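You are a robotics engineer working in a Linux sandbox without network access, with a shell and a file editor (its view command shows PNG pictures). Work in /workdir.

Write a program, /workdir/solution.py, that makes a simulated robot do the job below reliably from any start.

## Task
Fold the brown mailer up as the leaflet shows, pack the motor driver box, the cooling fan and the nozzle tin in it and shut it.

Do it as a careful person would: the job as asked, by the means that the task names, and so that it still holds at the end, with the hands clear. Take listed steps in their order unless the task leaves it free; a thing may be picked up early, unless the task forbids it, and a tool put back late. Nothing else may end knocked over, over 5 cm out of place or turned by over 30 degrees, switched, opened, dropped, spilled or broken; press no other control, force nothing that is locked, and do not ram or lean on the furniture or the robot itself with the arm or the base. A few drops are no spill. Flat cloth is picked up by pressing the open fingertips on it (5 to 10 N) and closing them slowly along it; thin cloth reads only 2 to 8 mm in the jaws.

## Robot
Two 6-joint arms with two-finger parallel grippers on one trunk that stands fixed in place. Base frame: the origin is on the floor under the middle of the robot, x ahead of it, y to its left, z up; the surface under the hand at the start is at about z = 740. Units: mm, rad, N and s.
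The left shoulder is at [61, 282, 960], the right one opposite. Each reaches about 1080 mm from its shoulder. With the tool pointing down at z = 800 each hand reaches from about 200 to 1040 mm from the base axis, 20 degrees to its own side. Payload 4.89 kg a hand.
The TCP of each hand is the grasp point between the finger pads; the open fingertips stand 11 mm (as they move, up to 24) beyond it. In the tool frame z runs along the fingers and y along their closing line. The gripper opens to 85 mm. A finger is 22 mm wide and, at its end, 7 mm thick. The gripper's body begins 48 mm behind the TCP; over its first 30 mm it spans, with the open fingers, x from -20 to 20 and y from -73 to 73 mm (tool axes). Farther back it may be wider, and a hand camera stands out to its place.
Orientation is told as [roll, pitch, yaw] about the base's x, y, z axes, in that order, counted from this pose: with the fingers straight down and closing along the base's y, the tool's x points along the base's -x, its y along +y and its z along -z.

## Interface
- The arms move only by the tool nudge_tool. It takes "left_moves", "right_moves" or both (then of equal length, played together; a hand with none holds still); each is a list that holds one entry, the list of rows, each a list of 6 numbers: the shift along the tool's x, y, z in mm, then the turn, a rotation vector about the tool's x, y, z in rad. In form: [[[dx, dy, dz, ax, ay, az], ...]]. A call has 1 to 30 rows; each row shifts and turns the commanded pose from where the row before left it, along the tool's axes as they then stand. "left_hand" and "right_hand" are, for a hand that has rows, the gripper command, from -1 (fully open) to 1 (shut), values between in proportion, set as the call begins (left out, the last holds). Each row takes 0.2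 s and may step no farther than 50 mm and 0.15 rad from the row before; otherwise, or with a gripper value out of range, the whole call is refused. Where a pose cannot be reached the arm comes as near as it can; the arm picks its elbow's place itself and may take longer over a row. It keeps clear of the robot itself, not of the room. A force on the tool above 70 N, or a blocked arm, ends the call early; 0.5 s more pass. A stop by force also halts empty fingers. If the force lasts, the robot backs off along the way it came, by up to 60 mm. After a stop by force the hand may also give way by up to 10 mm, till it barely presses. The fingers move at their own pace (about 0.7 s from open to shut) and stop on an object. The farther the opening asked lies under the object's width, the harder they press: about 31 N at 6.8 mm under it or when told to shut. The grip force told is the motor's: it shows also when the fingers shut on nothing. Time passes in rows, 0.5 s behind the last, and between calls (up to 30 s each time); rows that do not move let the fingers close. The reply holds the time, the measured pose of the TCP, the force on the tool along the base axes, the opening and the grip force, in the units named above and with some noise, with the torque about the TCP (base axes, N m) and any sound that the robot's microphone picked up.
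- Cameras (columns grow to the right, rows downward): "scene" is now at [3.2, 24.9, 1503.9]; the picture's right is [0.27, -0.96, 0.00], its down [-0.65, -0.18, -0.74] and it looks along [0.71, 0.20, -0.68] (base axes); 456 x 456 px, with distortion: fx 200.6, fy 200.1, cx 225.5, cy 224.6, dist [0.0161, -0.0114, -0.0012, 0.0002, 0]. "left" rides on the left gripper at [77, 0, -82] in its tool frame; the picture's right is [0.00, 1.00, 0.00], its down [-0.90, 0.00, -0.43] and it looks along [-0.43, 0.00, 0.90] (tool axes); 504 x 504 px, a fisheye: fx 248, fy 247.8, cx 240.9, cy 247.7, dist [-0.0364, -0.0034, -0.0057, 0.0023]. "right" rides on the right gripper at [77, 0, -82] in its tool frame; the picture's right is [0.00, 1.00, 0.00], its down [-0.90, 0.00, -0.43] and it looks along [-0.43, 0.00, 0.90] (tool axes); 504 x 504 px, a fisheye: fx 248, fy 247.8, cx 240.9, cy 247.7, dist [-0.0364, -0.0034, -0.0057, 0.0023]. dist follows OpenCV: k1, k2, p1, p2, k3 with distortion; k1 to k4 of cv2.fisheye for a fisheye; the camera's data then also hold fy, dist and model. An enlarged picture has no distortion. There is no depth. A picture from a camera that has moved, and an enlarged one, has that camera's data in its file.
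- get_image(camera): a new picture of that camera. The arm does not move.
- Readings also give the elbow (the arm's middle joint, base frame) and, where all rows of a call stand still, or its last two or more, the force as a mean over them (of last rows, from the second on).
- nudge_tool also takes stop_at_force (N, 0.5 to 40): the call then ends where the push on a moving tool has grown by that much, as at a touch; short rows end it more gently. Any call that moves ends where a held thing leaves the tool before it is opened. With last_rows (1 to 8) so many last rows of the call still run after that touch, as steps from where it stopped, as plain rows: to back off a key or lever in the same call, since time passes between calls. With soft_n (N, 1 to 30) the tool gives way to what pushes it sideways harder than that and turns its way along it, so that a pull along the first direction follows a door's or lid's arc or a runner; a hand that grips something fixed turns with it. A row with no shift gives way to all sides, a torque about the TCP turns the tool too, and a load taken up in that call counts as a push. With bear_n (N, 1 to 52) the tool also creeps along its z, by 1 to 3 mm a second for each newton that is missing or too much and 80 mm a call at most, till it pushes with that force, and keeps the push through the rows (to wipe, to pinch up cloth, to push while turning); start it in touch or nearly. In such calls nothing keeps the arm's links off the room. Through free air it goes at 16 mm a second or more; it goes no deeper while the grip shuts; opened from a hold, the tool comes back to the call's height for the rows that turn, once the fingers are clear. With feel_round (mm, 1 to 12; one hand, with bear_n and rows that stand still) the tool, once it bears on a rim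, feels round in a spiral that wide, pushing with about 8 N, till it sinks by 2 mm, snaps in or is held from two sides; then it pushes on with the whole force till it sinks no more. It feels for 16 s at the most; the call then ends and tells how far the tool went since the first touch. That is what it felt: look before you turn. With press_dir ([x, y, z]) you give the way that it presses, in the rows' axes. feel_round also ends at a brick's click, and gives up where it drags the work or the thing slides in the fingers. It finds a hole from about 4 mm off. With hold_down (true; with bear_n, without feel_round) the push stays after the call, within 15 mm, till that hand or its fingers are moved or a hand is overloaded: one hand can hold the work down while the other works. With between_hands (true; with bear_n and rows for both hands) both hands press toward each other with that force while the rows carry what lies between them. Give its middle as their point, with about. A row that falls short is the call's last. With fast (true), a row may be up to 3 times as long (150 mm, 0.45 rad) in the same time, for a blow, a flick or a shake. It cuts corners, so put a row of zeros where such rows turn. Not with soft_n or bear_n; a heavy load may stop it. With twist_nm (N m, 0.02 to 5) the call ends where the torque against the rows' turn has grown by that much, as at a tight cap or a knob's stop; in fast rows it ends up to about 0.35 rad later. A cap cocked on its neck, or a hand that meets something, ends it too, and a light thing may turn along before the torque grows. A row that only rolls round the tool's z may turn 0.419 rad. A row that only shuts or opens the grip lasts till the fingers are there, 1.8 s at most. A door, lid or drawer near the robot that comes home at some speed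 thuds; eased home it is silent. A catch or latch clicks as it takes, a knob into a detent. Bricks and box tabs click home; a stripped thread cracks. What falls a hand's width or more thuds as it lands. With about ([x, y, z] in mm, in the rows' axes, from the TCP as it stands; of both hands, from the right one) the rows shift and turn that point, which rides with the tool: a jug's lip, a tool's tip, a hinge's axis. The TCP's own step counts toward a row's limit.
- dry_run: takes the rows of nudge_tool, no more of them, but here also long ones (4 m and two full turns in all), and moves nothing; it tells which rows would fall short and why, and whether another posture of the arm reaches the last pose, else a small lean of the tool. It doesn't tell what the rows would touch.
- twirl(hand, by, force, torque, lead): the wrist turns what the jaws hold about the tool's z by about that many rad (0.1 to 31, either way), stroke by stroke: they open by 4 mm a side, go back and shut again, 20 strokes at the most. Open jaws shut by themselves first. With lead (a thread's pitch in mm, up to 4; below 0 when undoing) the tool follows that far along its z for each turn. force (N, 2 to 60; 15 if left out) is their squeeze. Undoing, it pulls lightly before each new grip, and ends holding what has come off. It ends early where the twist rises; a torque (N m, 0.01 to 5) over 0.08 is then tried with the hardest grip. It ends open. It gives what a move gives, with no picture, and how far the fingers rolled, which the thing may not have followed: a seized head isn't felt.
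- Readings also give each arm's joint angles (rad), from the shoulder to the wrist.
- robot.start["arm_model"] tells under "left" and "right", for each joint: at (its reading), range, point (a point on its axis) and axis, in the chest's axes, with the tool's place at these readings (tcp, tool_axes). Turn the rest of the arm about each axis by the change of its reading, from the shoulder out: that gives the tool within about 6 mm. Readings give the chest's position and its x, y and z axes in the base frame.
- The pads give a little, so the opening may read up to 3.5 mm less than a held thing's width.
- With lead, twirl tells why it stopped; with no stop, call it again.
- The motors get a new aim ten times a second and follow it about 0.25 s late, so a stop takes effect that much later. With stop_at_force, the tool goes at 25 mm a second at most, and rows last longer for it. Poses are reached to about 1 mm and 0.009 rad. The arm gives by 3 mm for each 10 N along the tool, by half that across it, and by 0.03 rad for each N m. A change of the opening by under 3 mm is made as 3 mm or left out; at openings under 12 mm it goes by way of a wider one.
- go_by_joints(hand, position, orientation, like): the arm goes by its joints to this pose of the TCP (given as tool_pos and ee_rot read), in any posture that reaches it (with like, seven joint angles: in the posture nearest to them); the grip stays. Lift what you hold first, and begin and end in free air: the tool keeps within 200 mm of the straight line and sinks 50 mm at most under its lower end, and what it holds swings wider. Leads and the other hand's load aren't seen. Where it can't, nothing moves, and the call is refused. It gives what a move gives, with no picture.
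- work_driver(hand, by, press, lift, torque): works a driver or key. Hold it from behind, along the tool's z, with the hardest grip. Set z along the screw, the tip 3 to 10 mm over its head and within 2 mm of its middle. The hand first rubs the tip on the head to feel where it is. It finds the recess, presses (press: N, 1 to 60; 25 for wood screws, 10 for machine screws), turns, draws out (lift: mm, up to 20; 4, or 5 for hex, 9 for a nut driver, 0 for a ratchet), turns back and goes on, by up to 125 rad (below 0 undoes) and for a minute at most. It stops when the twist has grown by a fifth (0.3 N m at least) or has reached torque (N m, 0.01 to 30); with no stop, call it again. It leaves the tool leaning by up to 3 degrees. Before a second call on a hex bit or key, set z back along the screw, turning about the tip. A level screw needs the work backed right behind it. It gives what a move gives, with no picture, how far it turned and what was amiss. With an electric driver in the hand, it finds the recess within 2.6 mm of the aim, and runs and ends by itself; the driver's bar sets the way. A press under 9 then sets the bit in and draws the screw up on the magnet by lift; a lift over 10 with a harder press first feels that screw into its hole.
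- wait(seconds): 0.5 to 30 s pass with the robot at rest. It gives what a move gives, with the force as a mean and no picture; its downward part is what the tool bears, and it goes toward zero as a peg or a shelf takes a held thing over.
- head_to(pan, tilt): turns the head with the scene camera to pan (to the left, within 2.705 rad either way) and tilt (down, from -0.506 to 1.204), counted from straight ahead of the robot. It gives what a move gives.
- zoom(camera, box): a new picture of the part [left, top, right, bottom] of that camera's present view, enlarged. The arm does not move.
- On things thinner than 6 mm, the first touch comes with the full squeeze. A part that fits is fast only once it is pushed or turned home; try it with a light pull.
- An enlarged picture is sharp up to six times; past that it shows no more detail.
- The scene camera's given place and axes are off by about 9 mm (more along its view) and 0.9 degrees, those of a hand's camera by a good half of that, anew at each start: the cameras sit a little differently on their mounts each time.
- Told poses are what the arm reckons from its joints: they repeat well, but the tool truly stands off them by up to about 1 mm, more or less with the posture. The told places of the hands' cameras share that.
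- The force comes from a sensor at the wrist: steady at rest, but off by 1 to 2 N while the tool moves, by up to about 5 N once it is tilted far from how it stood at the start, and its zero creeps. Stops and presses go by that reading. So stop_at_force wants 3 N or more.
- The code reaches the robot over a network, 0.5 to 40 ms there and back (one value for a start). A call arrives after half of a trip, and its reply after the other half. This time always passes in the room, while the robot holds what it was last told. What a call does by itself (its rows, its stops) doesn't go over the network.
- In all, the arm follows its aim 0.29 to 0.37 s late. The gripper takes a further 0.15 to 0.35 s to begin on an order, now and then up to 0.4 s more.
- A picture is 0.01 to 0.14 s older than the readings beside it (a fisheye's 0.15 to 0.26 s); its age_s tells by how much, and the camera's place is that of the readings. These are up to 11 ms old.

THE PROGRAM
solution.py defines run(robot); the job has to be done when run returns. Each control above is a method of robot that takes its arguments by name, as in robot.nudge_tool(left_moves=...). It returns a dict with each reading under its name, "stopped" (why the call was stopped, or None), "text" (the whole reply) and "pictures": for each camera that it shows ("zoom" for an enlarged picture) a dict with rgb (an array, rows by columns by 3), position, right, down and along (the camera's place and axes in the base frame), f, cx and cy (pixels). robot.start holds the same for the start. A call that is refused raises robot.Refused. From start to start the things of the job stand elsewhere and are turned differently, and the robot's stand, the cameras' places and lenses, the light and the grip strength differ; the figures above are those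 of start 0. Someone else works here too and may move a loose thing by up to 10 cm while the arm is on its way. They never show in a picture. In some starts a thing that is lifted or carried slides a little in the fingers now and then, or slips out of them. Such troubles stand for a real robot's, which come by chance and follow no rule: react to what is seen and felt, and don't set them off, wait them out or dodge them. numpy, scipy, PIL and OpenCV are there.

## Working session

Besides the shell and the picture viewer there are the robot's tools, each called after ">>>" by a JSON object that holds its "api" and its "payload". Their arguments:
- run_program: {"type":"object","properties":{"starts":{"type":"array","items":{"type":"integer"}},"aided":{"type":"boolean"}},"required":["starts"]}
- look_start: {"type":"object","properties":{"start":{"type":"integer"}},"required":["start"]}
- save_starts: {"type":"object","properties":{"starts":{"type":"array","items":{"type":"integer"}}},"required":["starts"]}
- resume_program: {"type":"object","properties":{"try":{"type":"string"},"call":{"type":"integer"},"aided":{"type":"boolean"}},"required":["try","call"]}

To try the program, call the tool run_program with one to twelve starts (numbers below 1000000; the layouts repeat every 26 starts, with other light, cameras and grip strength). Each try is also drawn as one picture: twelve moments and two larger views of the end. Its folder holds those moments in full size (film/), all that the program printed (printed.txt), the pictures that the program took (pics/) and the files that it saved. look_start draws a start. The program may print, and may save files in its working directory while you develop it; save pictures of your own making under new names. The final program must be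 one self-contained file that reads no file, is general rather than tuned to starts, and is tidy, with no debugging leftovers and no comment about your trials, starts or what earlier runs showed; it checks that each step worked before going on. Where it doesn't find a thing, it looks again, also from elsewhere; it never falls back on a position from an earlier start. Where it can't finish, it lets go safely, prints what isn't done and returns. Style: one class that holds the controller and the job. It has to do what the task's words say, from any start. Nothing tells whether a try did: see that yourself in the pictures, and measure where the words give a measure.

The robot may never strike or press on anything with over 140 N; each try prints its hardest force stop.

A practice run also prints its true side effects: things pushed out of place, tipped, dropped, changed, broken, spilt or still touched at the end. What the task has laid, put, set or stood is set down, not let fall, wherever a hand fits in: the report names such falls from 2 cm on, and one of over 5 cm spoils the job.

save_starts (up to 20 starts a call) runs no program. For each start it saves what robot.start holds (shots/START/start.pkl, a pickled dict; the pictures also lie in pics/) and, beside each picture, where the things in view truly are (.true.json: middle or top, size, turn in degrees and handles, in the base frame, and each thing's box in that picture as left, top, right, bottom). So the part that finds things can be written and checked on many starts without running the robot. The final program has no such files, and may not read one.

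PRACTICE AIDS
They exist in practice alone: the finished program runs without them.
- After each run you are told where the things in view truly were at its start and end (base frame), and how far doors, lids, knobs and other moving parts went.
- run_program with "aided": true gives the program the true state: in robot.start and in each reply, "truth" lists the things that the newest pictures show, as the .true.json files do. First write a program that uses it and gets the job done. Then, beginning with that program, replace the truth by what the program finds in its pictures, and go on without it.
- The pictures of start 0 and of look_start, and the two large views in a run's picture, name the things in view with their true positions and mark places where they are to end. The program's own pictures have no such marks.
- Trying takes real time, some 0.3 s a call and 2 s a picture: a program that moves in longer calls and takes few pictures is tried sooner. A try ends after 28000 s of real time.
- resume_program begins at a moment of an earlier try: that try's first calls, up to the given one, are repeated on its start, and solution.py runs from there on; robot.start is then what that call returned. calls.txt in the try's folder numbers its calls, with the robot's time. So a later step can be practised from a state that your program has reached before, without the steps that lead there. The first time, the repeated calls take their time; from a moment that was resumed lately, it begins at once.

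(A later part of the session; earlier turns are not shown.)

```bash
cd /workdir && ls -la . dev && cat dev/core.py
```

```text
.:
total 60
drwxr-xr-x  7 agent agent  4096 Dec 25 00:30 .
drwxr-xr-x 22 root  root   4096 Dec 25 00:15 ..
drwxr-xr-x  2 agent agent  4096 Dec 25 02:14 dev
drwxr-xr-x  2 agent agent  4096 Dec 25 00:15 pics
drwxr-xr-x 23 agent agent  4096 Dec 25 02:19 runs
drwxr-xr-x 28 agent agent  4096 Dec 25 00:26 shots
-rw-r--r--  1 agent agent 21538 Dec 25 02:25 solution.py
drwxr-xr-x  3 agent agent  4096 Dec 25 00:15 start0

dev:
total 104
drwxr-xr-x 2 agent agent 4096 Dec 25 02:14 .
drwxr-xr-x 7 agent agent 4096 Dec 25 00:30 ..
-rw-r--r-- 1 agent agent 1374 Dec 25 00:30 arm.py
-rw-r--r-- 1 agent agent 1076 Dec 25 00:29 cam.py
-rw-r--r-- 1 agent agent 9944 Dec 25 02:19 core.py
-rw-r--r-- 1 agent agent 3355 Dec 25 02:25 dbg.py
-rw-r--r-- 1 agent agent  724 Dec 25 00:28 e1.py
-rw-r--r-- 1 agent agent  690 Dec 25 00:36 e2.py
-rw-r--r-- 1 agent agent  587 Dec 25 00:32 e3.py
-rw-r--r-- 1 agent agent 1822 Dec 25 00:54 e4.py
-rw-r--r-- 1 agent agent  888 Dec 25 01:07 e5.py
-rw-r--r-- 1 agent agent 1049 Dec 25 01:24 e6.py
-rw-r--r-- 1 agent agent  506 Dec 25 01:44 e7.py
-rw-r--r-- 1 agent agent 1620 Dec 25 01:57 e8.py
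-rw-r--r-- 1 agent agent  433 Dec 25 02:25 e9.py
-rw-r--r-- 1 agent agent 7806 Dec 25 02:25 fold.py
-rw-r--r-- 1 agent agent 4854 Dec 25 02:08 geo.py
-rw-r--r-- 1 agent agent  601 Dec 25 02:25 ikcheck.py
-rwxr-xr-x 1 agent agent  198 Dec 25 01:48 last.sh
-rw-r--r-- 1 agent agent 3742 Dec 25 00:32 lib.py
-rwxr-xr-x 1 agent agent  186 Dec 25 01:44 mk.sh
-rw-r--r-- 1 agent agent  659 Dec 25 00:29 mont.py
import math
import re

import cv2
import numpy as np
from scipy.spatial.transform import Rotation

TABLE = 740.0
HALF = 1.4
GIVE = 0.3
DOWN = np.diag([-1.0, 1.0, -1.0])
UPRIGHT = np.array([[0.0, -1, 0], [-1, 0, 0], [0, 0, -1]])
HAND = {1: "right", -1: "left"}


def vec(*values):
    return np.array(values, float)


def sin(degrees):
    return math.sin(math.radians(degrees))


def cos(degrees):
    return math.cos(math.radians(degrees))


def turn(axis, degrees):
    axis = np.asarray(axis, float)
    return Rotation.from_rotvec(axis / np.linalg.norm(axis) * math.radians(degrees)).as_matrix()


def spin(degrees):
    return turn((0, 0, 1), degrees)


def attitude(roll=0.0, lean=0.0, toward=0.0):
    """Tool axes in the mailer's frame: rolled about the vertical, then the wrist leant toward an azimuth."""
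    return turn((-sin(toward), cos(toward), 0), lean) @ spin(roll) @ UPRIGHT


def tip_reach(opening):
    """How far the fingertips stand beyond the TCP."""
    return math.sqrt(57.0 ** 2 - (opening / 2 - 6.3) ** 2) - 32.95


def standoff(att, normal):
    """How far the middle of the shut fingertips is from a plane that they touch."""
    x, y, z = att.T @ -normal
    pad = 6 * abs(x) + 5 * math.hypot(x, z) - 5 * z + 6.5 * abs(y)
    return max(pad, 7.5 * abs(x) + 13 * abs(y) - 7 * z)


def mirrored(points):
    return [(-u, v) for u, v in reversed(points)]


def symmetric(half):
    return list(half) + mirrored(half)


def make_panels():
    """name: (parent, point on the crease, crease axis, outline), all on the flat blank."""
    notch = [(11 * sin(a), -125.5 + 11 * cos(a)) for a in (15, 45, 70, 90)]
    corner = [(54 + 18 * cos(a), 279 + 18 * sin(a)) for a in (0, 22, 45, 68, 90)]
    panels = {
        "base": (None, (0, 0), (1, 0, 0), symmetric([(88.3, -56.5), (88.3, 56.5)])),
        "front": ("base", (0, -56.5), (-1, 0, 0), symmetric(notch + [(85, -125.5), (85, -56.5)])),
        "back": ("base", (0, 56.5), (1, 0, 0), symmetric([(85, 56.5), (85, 125.7)])),
        "lid": ("back", (0, 125.7), (1, 0, 0), symmetric([(77.2, 125.7), (77.2, 235.1)])),
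        "tuck": ("lid", (0, 235.1), (1, 0, 0), symmetric([(72, 235.1)] + corner)),
    }
    ear = [(85, 59.3), (134, 59.3), (137.3, 62.5), (137.3, 108), (113, 122), (85, 123.5)]
    wing = [(77.2, 128.5), (87, 130), (100, 136), (115, 148), (127, 161), (137, 175), (137, 208), (77.2, 228)]
    right = {
        "front_ear": ("front", 85, [(u, -v) for u, v in reversed(ear)]),
        "back_ear": ("back", 85, ear),
        "wing": ("lid", 77.2, wing),
        "outer": ("base", 88.3, [(88.3, -58), (157.4, -58), (157.4, 58), (88.3, 58)]),
        "top": ("outer", 157.4, [(157.4, -54), (164.1, -54), (164.1, 54), (157.4, 54)]),
        "inner": ("top", 164.1, [(164.1, -54), (230.5, -50.5), (230.5, 50.5), (164.1, 54)]),
    }
    for side, hand in HAND.items():
        for name, (parent, u, outline) in right.items():
            parent = f"{hand}_{parent}" if parent in right else parent
            outline = outline if side > 0 else mirrored(outline)
            panels[f"{hand}_{name}"] = (parent, (side * u, 0), (0, -side, 0), outline)
    return panels


PANELS = make_panels()


def fold(angles):
    """Rotation and shift of each panel from the flat blank, for these crease angles."""
    placed = {}
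    for name, (parent, point, axis, _) in PANELS.items():
        if parent is None:
            placed[name] = (np.eye(3), np.zeros(3))
            continue
        rot, shift = placed[parent]
        pivot, bend = vec(*point, HALF), turn(axis, angles.get(name, 0.0))
        placed[name] = (rot @ bend, shift + rot @ (pivot - bend @ pivot))
    return placed


def on_panel(name, angles, u, v, z=HALF):
    """Where a point of the flat blank lies at these crease angles, and how its panel is turned."""
    rot, shift = fold(angles)[name]
    return rot @ vec(u, v, z) + shift, rot


def against(name, angles, u, v, att, gap=0.0):
    """Place and attitude of shut fingertips that touch the outside of a panel."""
    point, rot = on_panel(name, angles, u, v, 0)
    return point - rot[:, 2] * (standoff(att, -rot[:, 2]) + gap), att


class Setback(Exception):
    """A step did not work."""


class Motion:
    def __init__(self, robot):
        self.robot = robot
        self.reading = robot.start
        self.aim = {hand: self.pose(hand) for hand in HAND.values()}
        self.opening = {hand: max(0.0, min(85.0, robot.start[f"{hand}_gripper_width"])) for hand in HAND.values()}
        self.origin, self.yaw = vec(0, 0, TABLE), 0.0

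    def pose(self, hand):
        rot = Rotation.from_euler("xyz", self.reading[f"{hand}_ee_rot"]).as_matrix() @ DOWN
        return np.array(self.reading[f"{hand}_tool_pos"], float), rot

    def rows(self, hand, path, step, pivot):
        """Rows that lead the commanded pose along the path, with the pivot on straight lines, and the pose after each."""
        pos, rot = self.aim[hand]
        rows, poses = [], []
        for goal, goal_rot, *pace in path:
            twist = Rotation.from_matrix(rot.T @ goal_rot).as_rotvec()
            begin, end = pos + rot @ pivot, goal + goal_rot @ pivot
            stride = pace[0] if pace and pace[0] else step
            way = np.linalg.norm(end - begin)
            swing = np.linalg.norm(np.cross(twist, pivot))
            count = max(1, math.ceil(max(way / stride, (way + swing) / 49.5, np.linalg.norm(twist) / 0.148)))
            part = Rotation.from_rotvec(twist / count).as_matrix()
            for k in range(1, count + 1):
                ahead = begin + (end - begin) * k / count - rot @ part @ pivot
                rows.append([float(x) for x in (*(rot.T @ (ahead - pos)), *(twist / count))])
                pos, rot = ahead, rot @ part
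                poses.append((pos, rot))
        return rows, poses

    def move(self, paths, step=45.0, openings=None, pivot=(0, 0, 0), carrying=False, **options):
        """Leads one hand or both along paths of base-frame poses."""
        plans = {hand: self.rows(hand, path, step, vec(*pivot)) for hand, path in paths.items()}
        total = max(len(rows) for rows, _ in plans.values())
        for rows, poses in plans.values():
            poses += [poses[-1]] * (total - len(rows))
            rows += [[0.0] * 6] * (total - len(rows))
        for first in range(0, total, 30):
            call = dict(options)
            for hand, (rows, _) in plans.items():
                call[f"{hand}_moves"] = [rows[first:first + 30]]
                if first == 0 and (openings or {}).get(hand) is not None:
                    self.opening[hand] = openings[hand]
                    call[f"{hand}_hand"] = 1 - 2 * openings[hand] / 85
            self.reading = self.robot.nudge_tool(**call)
            stopped = self.reading["stopped"]
            for hand, (_, poses) in plans.items():
                self.aim[hand] = self.pose(hand) if stopped else poses[min(first + 30, total) - 1]
            if stopped and (carrying or "left the tool" not in stopped):
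                raise Setback(stopped)
            if stopped:
                row = re.search(r"row (\d+)", stopped)
                done = min(first + (int(row.group(1)) if row else 1), total) - 1
                return self.move({hand: poses[done:] for hand, (_, poses) in plans.items()}, 49, None, pivot, **options)

    @staticmethod
    def fingertip(side, opening, finger):
        """Tool-frame place of the fingertips' middle (finger 0) or of one pad's tip (finger 1 or -1)."""
        return vec(0, -side * finger * opening / 2, tip_reach(opening))

    def path(self, side, points, opening=None, finger=0):
        """Base-frame poses for fingertip places and attitudes in the mailer's frame, mirrored for the left hand."""
        tip = self.fingertip(side, self.opening[HAND[side]] if opening is None else opening, finger)
        frame = spin(self.yaw) @ np.diag([float(side), 1, 1])
        poses = []
        for point, att, *pace in points:
            rot = frame @ att @ np.diag([1.0, side, 1])
            poses.append((self.origin + frame @ vec(*point) - rot @ tip, rot, *pace))
        return poses

    def go(self, side, points, opening=None, step=45.0, finger=0, **options):
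        hand = HAND[side]
        pivot = self.fingertip(side, self.opening[hand] if opening is None else opening, finger)
        self.move({hand: self.path(side, points, opening, finger)}, step, {hand: opening}, pivot, **options)

    def tip(self, side, finger=0, aimed=False):
        """Measured or commanded place of the fingertips in the mailer's frame, mirrored for the left."""
        hand = HAND[side]
        pos, rot = self.aim[hand] if aimed else self.pose(hand)
        tip = pos + rot @ self.fingertip(side, self.opening[hand], finger)
        return vec(side, 1, 1) * (spin(self.yaw).T @ (tip - self.origin))

    def settle(self, side):
        """In free air the measured place tells where the commanded one is."""
        hand = HAND[side]
        self.aim[hand] = (self.pose(hand)[0], self.aim[hand][1])

    def force(self, side):
        return vec(side, 1, 1) * (spin(self.yaw).T @ np.array(self.reading[f"{HAND[side]}_wrist_force"]))

    def bear(self, side, way, newtons, points=(), rows=0, finger=0, **options):
        """Pushes with a force in a direction of the mailer's frame, first at rest and then along the points."""
        hand = HAND[side]
        way = spin(self.yaw) @ (vec(side, 1, 1) * way)
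        path = [self.aim[hand]] * rows + self.path(side, points, None, finger)
        press = [float(x) for x in self.aim[hand][1].T @ way]
        self.move({hand: path}, bear_n=newtons, press_dir=press, **options)
        pos, rot = self.aim[hand]
        self.aim[hand] = (pos + way * (way @ (self.pose(hand)[0] - pos) + GIVE * newtons), rot)

    def still(self, side, rows=1, opening=None):
        hand = HAND[side]
        self.move({hand: [self.aim[hand]] * rows}, openings={hand: opening})
```

```bash
cd /workdir && cat dev/fold.py dev/dbg.py dev/e9.py dev/mk.sh
```

```text
class Folding(Motion):
    def hold(self, side, point, att, opening, newtons=40):
        """Presses the blank on the table, without a sideways push that would make it creep."""
        u, v = point
        self.go(side, [((u, v, 90), att), ((u, v, 16), att, 30), ((u, v, 8), att, 8)], opening)
        unloaded = self.force(side)
        self.go(side, [((u, v, 2), att, 6)])
        self.bear(side, vec(0, 0, -1), newtons, rows=5, hold_down=True)
        ease = 0.25 * (self.force(side) - unloaded) * (1, 1, 0)
        self.log('pressing', side)
        self.bear(side, vec(0, 0, -1), newtons, [(self.tip(side, aimed=True) + ease, att)] * 3, hold_down=True)
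        self.log('held', side)

    def let_go(self, side, height=110):
        hand = HAND[side]
        pos, rot = self.aim[hand]
        self.move({hand: [(vec(pos[0], pos[1], pos[2] + height), rot)]})
        self.settle(side)

    def peel(self, side, edge, azimuth, length, angle, opening, finger=1, newtons=8):
        """Bends a flat flap up by pushing one fingertip against its edge, so that it stays a little raised."""
        edge, out, up = vec(*edge, 0), vec(cos(azimuth), sin(azimuth), 0), vec(0, 0, 1)
        att = attitude(azimuth if finger > 0 else azimuth + 180, 6, azimuth)
        self.go(side, [(edge + 7 * out + 50 * up, att), (edge + 7 * out + 8 * up, att, 25)], opening, finger=finger)
        self.settle(side)
        self.go(side, [(edge + 7 * out - 1.3 * up, att, 5), (edge - 1.5 * out - 1.3 * up, att, 4.5)], finger=finger)
        self.bear(side, -out, newtons, rows=5)
        self.log('edge', side, finger)
        start = self.tip(side, finger, aimed=True)
        steps = [2, 5, 9, 14] + list(np.linspace(20, angle, int((angle - 20) / 6) + 1))
        arc = [(start + length * ((cos(a) - 1) * out + sin(a) * up), att) for a in steps]
        self.bear(side, -out * cos(angle / 2) - up * sin(angle / 2), newtons, arc, finger=finger)
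        self.log('peeled', side, finger)
        self.go(side, [(self.tip(side, finger, aimed=True) + 15 * out + 8 * up, att), (edge + 14 * out + 55 * up, att)], finger=finger)
        self.settle(side)
        self.log('rest', side, finger)

    def raise_back(self, side):
        self.hold(-side, (0, -35), attitude(0, 15, -90), 85, 42)
        self.go(side, [((180, 150, 150), attitude())], 40)
        self.peel(side, (137, 191), 0, 60, 52, 40, newtons=7)

        def carry(back, lid, u=109):
            point, rot = on_panel("right_wing", {"back": back, "lid": lid, "right_wing": 28}, u, 189)
            return point, rot @ attitude(20, 90, 20)
        wedge = carry(0, 0)[1]
        self.go(side, [((150, 200, 30), wedge), ((145, 198, 12), wedge), ((112, 190, 13), wedge, 15)], finger=1)
        self.log('under wing', side, 1)
        self.go(side, [carry(6, 0)], step=10)
        self.still(side, 1, 0)
        self.log('pinched', side)
        self.go(side, [carry(back, -0.33 * (back - 6)) for back in range(12, 103, 6)])
        self.log('carried', side)
        self.go(side, [carry(back, lid) for back, lid in ((90, -27), (75, -20), (60, -15), (50, -12))])
        self.still(side, 1, 40)
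        point, att = carry(50, -12)
        self.go(side, [(point - 50 * att[:, 2], att)])
        self.log('let go', side)

        def stick(lean, toward):
            return attitude(toward - 90, lean, toward)
        self.go(side, [((165, 160, 90), stick(64, 20)), ((160, 160, 35), stick(66, 20))], 0)
        self.settle(side)
        self.go(side, [((64, 150, 35), stick(66, 20))], step=25)
        self.log('under lid', side)
        self.go(side, [((64, 140, 70), stick(68, 24)), ((64, 112, 98), stick(66, 33)), ((64, 85, 105), stick(64, 35))], step=12)
        self.log('lid up', side)

        def behind(back, lean, toward, u=64, gap=0.0):
            return against("back", {"back": back}, u, 114.5, stick(lean, toward), gap)
        sweep = [behind(80, 62, 38), behind(95, 58, 42, 60), behind(110, 52, 48, 52), behind(125, 46, 55, 44), behind(138, 40, 62, 38)]
        self.go(side, sweep, step=12)
        self.log('138', side)
        self.bear(side, vec(0, 0, -1), 42, rows=20)
        self.log('pressed', side)
        self.go(side, sweep[:0:-1] + [behind(85, 60, 40, 64, 10), ((90, 125, 55), stick(62, 35)), ((170, 125, 55), stick(62, 25))], step=20)
        self.settle(side)
        self.log('released', side)

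    def raise_front(self, side):
        self.let_go(-side)
        self.hold(-side, (45, 29), attitude(0, 25, -15), 0, 42)
        self.go(side, [((190, 0, 130), attitude(20, 30, 0)), ((60, -135, 130), attitude(90, 6, -90))], 40)
        self.peel(side, (30, -125.5), -90, 69, 55, 40, finger=-1)
        self.locate()
        wedge = attitude(90, 60, -90)

        def under(front, lean):
            return on_panel("front", {"front": front}, 30, -116.5, 0)[0], attitude(90, lean, -90)
        self.go(side, [((30, -139, 25), wedge), ((30, -132, 12), wedge), ((30, -110, 13), wedge)], finger=-1, step=15)
        self.go(side, [under(a, 60) for a in range(30, 111, 10)] + [((30, -110, 62), wedge)], finger=-1)
        self.log('110', side, -1)

        def push(front, lean, gap=0.0):
            return against("front", {"front": front}, 30, -116.5, attitude(90, lean, -90), gap)
        self.go(side, [push(55, 60, 15)], 0)
        sweep = [push(a, 60 - (a - 60) * 0.5) for a in range(60, 141, 10)]
        self.go(side, sweep)
        self.log('140', side)
        self.bear(side, vec(0, 0, -1), 36, rows=20)
        self.log('pressed', side)
        self.go(side, sweep[:2:-1] + [push(80, 50, 15)])
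        self.settle(side)
        self.log('released', side, -1)

    def fold_ear(self, side, name):
        end = 1 if name == "back" else -1

        def push(ear, gap=0.0):
            toward = end * max(0, 10 - ear)
            angles = {name: self.angles.get(name, 87), f"right_{name}_ear": ear}
            return against(f"right_{name}_ear", angles, 123, end * 70, attitude(toward, 50, toward), gap)
        start, att = push(-45, 10)
        self.go(side, [((175, start[1] + end * 20, 60), attitude(end * 25, 50, end * 25)), ((140, start[1] + end * 22, 25), att), (start, att)], 0)
        self.go(side, [push(ear) for ear in range(-40, 141, 15)])
        self.log(name + ' ear', side)
        self.go(side, [push(120, 3), push(90, 5), push(70, 8), ((165, end * 20, 45), attitude(0, 50, 0))])
        self.log('  rest')

    def roll_side(self, side):
        self.go(side, [((240, 0, 70), attitude(0, 6, 0))], 40)
        self.peel(side, (230.5, 0), 0, 69.5, 70, 40)
        self.locate()
        wedge = attitude(0, 60, 0)
        self.go(side, [((244, 0, 25), wedge), ((238, 0, 11), wedge), ((207, 0, 12), wedge)], finger=1, step=15)
        curl = [(207, 35, 60), (196, 60, 60), (178, 80, 60), (155, 98, 60), (130, 110, 60), (105, 114, 55), (80, 112, 50), (60, 104, 45),
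                (45, 90, 40), (36, 72, 35), (36, 55, 30)]
        curl = [((u, 0, z), attitude(0, lean, 0)) for u, z, lean in curl]
        self.go(side, curl[:5], finger=1, step=12)
        self.log('curl', side, 1)
        self.go(side, curl[5:], finger=1, step=12)
        self.log('curled', side, 1)
        self.snap()
        self.go(side, curl[-2:4:-1] + [((160, 0, 115), wedge), ((185, 0, 45), wedge)], finger=1, step=25)
        self.log('  rest')
        roll = [(165, 35, 60), (128, 40, 60), (112, 52, 60), (100, 57, 60), (91, 58, 55), (90.5, 56, 30), (90.5, 50, 10), (90.5, 40, 0)]
        self.go(side, [((u, 0, z), attitude(0, lean, 0)) for u, z, lean in roll], 56, finger=1, step=12)
        self.log('rolled', side, 1)
        self.snap()
        for opening in (32, 0):
            self.go(side, [((min(85, 90.5 - opening / 2), 0, 38), attitude())], step=7)
            self.still(side, 1, opening)
            self.log('shut', side)

np.set_printoptions(precision=1, suppress=True, linewidth=220)
TN={'front wall':'front','back wall':'back','lid':'lid','tuck flap':'tuck'}
for _h in ('left','right'):
    for _a,_b in (('front ear','front_ear'),('back ear','back_ear'),('lid wing','wing'),('outer wall','outer'),('wall top','top'),('inner wall','inner')): TN[f'{_h} {_a}']=f'{_h}_{_b}'
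class Spy:
    """wraps the robot: counts calls, keeps the newest truth"""
    def __init__(s,robot): s.r=robot; s.start=robot.start; s.Refused=robot.Refused; s.n=0; s.T={}; s.note(robot.start)
    def note(s,r):
        if r.get('truth') is not None:
            s.fresh={t['name'].replace('brown mailer ',''):t for t in r['truth']}; s.T.update(s.fresh)
        for l in r.get('text','').split('\n'):
            if any(w in l for w in ('sound','heard','click','thud','short of','fell short')): print('  >>',s.n,l[:200])
        return r
    def __getattr__(s,k):
        def f(**a):
            s.n+=1; return s.note(getattr(s.r,k)(**a))
        return f
class Dbg:
    shown={}
    def true_angles(s): return {TN[n]:t['now'] for n,t in s.robot.fresh.items() if n in TN}
    def true_pose(s):
        from scipy.optimize import least_squares
        T=s.robot.T; F=s.robot.fresh; m=T['brown mailer']
        P={'front wall':(0,-56.5),'back wall':(0,56.5),'left outer wall':(-88.3,0),'right outer wall':(88.3,0)}
        pairs=[((0,0),m['centre'][:2])]+[(P[n],F[n]['pivot'][:2]) for n in P if n in F]
        for h,sd in (('left',-1),('right',1)):
            n=h+' inner wall'
            if n in F and abs(F[n]['centre'][2]-741.4)<1.5 and abs(F[n]['now'])<3: pairs+=[((sd*198.1,0),F[n]['centre'][:2]),((sd*224.4,0),F[n]['handles'][0][:2]),((sd*164.1,0),F[n]['pivot'][:2])]
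        def res(x): return np.r_[np.concatenate([x[:2]+spin(x[2])[:2,:2]@vec(*a)-b for a,b in pairs]),x[2]-m['yaw']]
        return least_squares(res,vec(*m['centre'][:2],m['yaw'])).x
    def use_truth(s):
        x=s.true_pose(); s.origin=vec(x[0],x[1],TABLE); s.yaw=x[2]
    def locate(s):
        s.use_truth(); s.angles={TN[n]:t['now'] for n,t in s.robot.T.items() if n in TN}
    def log(s,tag,side=None,finger=0):
        out=f"{tag} #{s.robot.n} t{s.reading['time_s']:.0f}"
        if side: out+=f" tip{s.tip(side,finger)} F{s.force(side)} w{s.reading[HAND[side]+'_gripper_width']:.0f}"
        if hasattr(s.robot,'fresh'):
            x=s.true_pose(); d=(spin(s.yaw).T@(vec(x[0],x[1],TABLE)-s.origin))[:2]
            ab=lambda n:''.join(w[0] for w in n.split('_')) if '_' in n else n
            out+=f" off{np.r_[d,x[2]-s.yaw]} "+('tilt%d '%s.robot.T['brown mailer']['tilt'] if s.robot.T['brown mailer']['tilt'] else '')+' '.join(f'{ab(n)}={a:.0f}' for n,a in sorted(s.true_angles().items()) if abs(a)>1.5 and abs(a-s.shown.get(n,999))>1.4)
            s.shown.update({n:a for n,a in s.true_angles().items() if abs(a-s.shown.get(n,999))>1.4})
        print(out)
    def snap(s,c=(0,20,60),half=200):
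        if not hasattr(s,'_cam'): s._cam=s.robot.start.get('pictures',{}).get('scene') or s.robot.get_image(camera='scene')['pictures']['scene']
        cam=s._cam; q=s.origin+spin(s.yaw)@vec(*c)-cam['position']; z=q@cam['along']
        x=cam['cx']+cam['f']*(q@cam['right'])/z; y=cam['cy']+cam['f']*(q@cam['down'])/z; h=cam['f']*half/z
        s.robot.zoom(camera='scene',box=[int(x-h),int(y-h),int(x+h),int(y+h)])
class Job(Folding,Dbg): pass
def run(robot):
    j=Job(Spy(robot)); j.use_truth()
    try:
        j.move({'left':j.path(-1,[((0,0,100),attitude())]),'right':[(vec(600,-350,1000),DOWN)]})
        j.raise_back(1)
        j.raise_front(1)
        j.locate(); j.fold_ear(1,'front'); j.fold_ear(1,'back')
        j.locate(); j.roll_side(1); j.snap()
    except Setback as e:
        print('SETBACK',str(e)[:200]); j.log('end'); j.snap()
#!/bin/bash
cd /workdir; cat dev/core.py dev/dbg.py $(ls dev/vis.py 2>/dev/null) dev/fold.py dev/$1.py > solution.py; python3 -c "import ast;ast.parse(open('solution.py').read())"; date
```

>>> {"api": "run_program", "payload": {"starts": [4], "aided": true}}

```text
start 4: the program ran to its end; ended at 142 s after 65 calls; force stops 1, the hardest at 70 N; side effects: mailer is still touched; mailer right side is still touched; mailer right inner is still touched; picture: runs/024_start4/film.png
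truly, at the start (base frame, mm): brown mailer middle [706.0, 23.0, 741.0], turned -100.0 degrees; motor driver box middle [717.0, 391.0, 748.0], turned 156.0 degrees; brown mailer inside top [710.0, 23.0, 743.0], turned -100.0 degrees; cooling fan middle [757.0, -275.0, 748.0], turned 152.0 degrees; nozzle tin middle [921.0, -249.0, 748.0], turned 77.0 degrees; brown mailer left front ear middle [637.0, 147.0, 741.0], turned to -0.0 degrees (shut 90.0, open 0.0); brown mailer right inner wall middle [671.0, -172.0, 741.0], turned to 0.0 degrees (shut 90.0, open 0.0); brown mailer front wall middle [617.0, 39.0, 741.0], turned to 0.0 degrees (shut 90.0, open 0.0); brown mailer right wall top middle [677.0, -135.0, 741.0], turned to 0.0 degrees (shut 90.0, open 0.0); brown mailer left outer wall middle [728.0, 144.0, 741.0], turned to -0.0 degrees (shut 90.0, open 0.0); brown mailer left wall top middle [734.0, 182.0, 741.0], turned to 0.0 degrees (shut 90.0, open 0.0); brown mailer left inner wall middle [741.0, 218.0, 741.0], turned to 0.0 degrees (shut 90.0, open 0.0); brown mailer right outer wall middle [684.0, -98.0, 741.0], turned to -0.0 degrees (shut 90.0, open 0.0); brown mailer right front ear middle [598.0, -69.0, 741.0], turned to -0.0 degrees (shut 90.0, open 0.0); brown mailer right back ear middle [774.0, -101.0, 741.0], turned to 0.0 degrees (shut 90.0, open 0.0); brown mailer left back ear middle [814.0, 116.0, 741.0], turned to 0.0 degrees (shut 90.0, open 0.0)
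truly, at the end (base frame, mm): brown mailer middle [710.0, 24.0, 741.0], turned -99.0 degrees; motor driver box middle [717.0, 391.0, 748.0], turned 156.0 degrees; brown mailer inside top [713.0, 24.0, 743.0], turned -99.0 degrees; cooling fan middle [757.0, -275.0, 748.0], turned 152.0 degrees; nozzle tin middle [927.0, -233.0, 748.0], turned 82.0 degrees; brown mailer right wall top middle [696.0, -59.0, 813.0], turned to 53.2 degrees (shut 90.0, open 0.0); brown mailer right inner wall middle [697.0, -56.0, 781.0], turned to 125.1 degrees (shut 90.0, open 0.0); brown mailer right outer wall middle [696.0, -63.0, 776.0], turned to 90.5 degrees (shut 90.0, open 0.0); brown mailer right back ear middle [732.0, -65.0, 778.0], turned to 90.0 degrees (shut 90.0, open 0.0); brown mailer right front ear middle [660.0, -54.0, 778.0], turned to 90.0 degrees (shut 90.0, open 0.0); brown mailer back wall middle [771.0, 15.0, 776.0], turned to 81.0 degrees (shut 90.0, open 0.0); brown mailer left back ear middle [801.0, 117.0, 772.0], turned to -34.4 degrees (shut 90.0, open 0.0); brown mailer left outer wall middle [729.0, 146.0, 742.0], turned to 0.3 degrees (shut 90.0, open 0.0); brown mailer front wall middle [649.0, 34.0, 775.0], turned to 81.5 degrees (shut 90.0, open 0.0); brown mailer left wall top middle [735.0, 183.0, 742.0], turned to -0.1 degrees (shut 90.0, open 0.0); brown mailer left front ear middle [650.0, 140.0, 772.0], turned to -38.0 degrees (shut 90.0, open 0.0)
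truly, parts that move: brown mailer left front ear turns from 90 (shut) to 0 (open) degrees: -0 at the start, -78.8 to 0.1 on the way, -38 at the end; brown mailer right inner wall turns from 90 (shut) to 0 (open) degrees: 0 at the start, -0.1 to 133.5 on the way, 125.1 at the end; brown mailer front wall turns from 90 (shut) to 0 (open) degrees: 0 at the start, 0 to 162 on the way, 81.5 at the end; brown mailer right wall top turns from 90 (shut) to 0 (open) degrees: 0 at the start, -1.3 to 53.2 on the way, 53.2 at the end; brown mailer left outer wall turns from 90 (shut) to 0 (open) degrees: -0 at the start, -0 to 0.7 on the way, 0.3 at the end; brown mailer left wall top turns from 90 (shut) to 0 (open) degrees: 0 at the start, -0.1 to 0 on the way, -0.1 at the end; brown mailer left inner wall turns from 90 (shut) to 0 (open) degrees: 0 at the start, 0 to 0 on the way, -0 at the end; brown mailer right outer wall turns from 90 (shut) to 0 (open) degrees: -0 at the start, -0 to 90.5 on the way, 90.5 at the end
f[-1.   0.4  0.9] back=38 rw=22
under lid #20 t38 tip[ 63.8 149.8  34.7] F[ 2.1 -1.7  0.7] w0 off[-1.   0.4  0.9] lid=-8
lid up #21 t41 tip[ 64.3  85.  105.1] F[ 2.4 -0.4 -0.1] w0 off[-1.   0.4  0.9] back=82 lid=-4
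138 #22 t44 tip[40.  19.4 45.2] F[6.3 7.8 4.3] w0 off[-1.   0.4  0.7] back=134 lid=-28
pressed #23 t49 tip[37.3 18.9 21. ] F[ 2.1 -3.4 39.5] w0 off[-1.   0.   0.9] back=160 lbe=-74 lid=-70 rbe=-72
released #24 t53 tip[170.2 124.3  50.3] F[ 1.4 -1.3  0.4] w0 off[-1.   0.1  0.7] back=80 lbe=-35 rbe=-34
pressing #28 t59 tip[44.4 29.3  3.6] F[ 0.7 -9.3 42.6] w0 off[-1.   0.1  0.6] lid=-32
held #29 t60 tip[44.4 29.3  3.7] F[ 1.  -1.2 41.1] w0 off[-1.   0.1  0.6] 
edge #33 t70 tip[  29.3 -123.9    0.8] F[ 0.5 -7.   4.1] w41 off[-0.9  0.2  0.7] 
peeled #34 t73 tip[ 29.6 -92.9  55.7] F[ 0.4  0.1 -0.1] w40 off[-0.8  1.8  1.4] front=18
rest #35 t74 tip[  30.4 -141.2   56.5] F[0.5 0.6 0.1] w40 off[-0.8  1.9  1.5] 
110 #37 t79 tip[  29.3 -109.8   61.7] F[ 1.7 -0.4 -0.4] w40 off[0. 0. 0.] front=49
140 #39 t83 tip[ 29.2 -15.2  43.4] F[ 1.5 -5.2  2.2] w0 off[-0.  -0.1 -0. ] front=138 lfe=-4 rfe=-4
pressed #40 t88 tip[ 27.9 -10.   18.3] F[ 3.4 -0.4 37.2] w0 off[-0.  -0.1 -0. ] front=162 lfe=-79 rfe=-79
released #41 t90 tip[ 29.4 -88.6  47.5] F[ 1.   0.2 -0.1] w0 off[ 0.  -0.1 -0. ] front=90 lfe=-41 rfe=-41
front ear #43 t99 tip[ 63.  -23.8  15.7] F[2.9 0.3 0.4] w0 off[-0.1  0.   0.1] front=88 rfe=140
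  rest #44 t100 off[-0.1  0.   0.1] front=85 rfe=70
back ear #46 t107 tip[61.1 26.7 22.1] F[ 3.  -0.3 -0.1] w0 off[-0.1 -0.   0. ] rbe=141
  rest #47 t109 off[-0.1  0.   0.1] rbe=71
edge #51 t115 tip[229.6   0.5   0.7] F[7.2 0.8 4.2] w41 off[0. 0. 0.] 
peeled #52 t118 tip[184.6   0.8  67.1] F[0.3 0.8 0.2] w40 off[ 0.  -0.  -0.1] ri=18
rest #53 t120 tip[246.4  -0.4  56.3] F[ 0.3  0.2 -0.1] w40 off[ 0.  -0.  -0.1] 
curl #55 t126 tip[130.1   2.1 110.5] F[ 3.4 -0.1  1. ] w40 off[0. 0. 0.] front=81 rbe=77 ri=42 ro=46 rt=12
curled #56 t130 tip[36.2  4.4 55.7] F[1.3 0.8 1.8] w40 off[0. 0. 0.] rbe=89 rfe=89 ri=112 ro=89
  rest #58 t133 off[0. 0. 0.] rbe=75 rfe=76 ri=56 ro=42
rolled #59 t137 tip[90.7  3.4 41.5] F[0.3 0.3 1.1] w56 off[0. 0. 0.] rbe=89 rfe=89 ri=116 ro=88 rt=10
shut #62 t140 tip[73.8  3.4 34.8] F[-3.8  0.5  0.5] w33 off[0. 0. 0.] ri=134 ro=90 rt=13
SETBACK stopped in row 1 (left hand): the force on the tool passed its limit at 70 N (the readings are from after the stop); the commanded pose is now the measured one
end #64 t142 off[-0.9  1.9 -0.3] ri=125 rt=53
```

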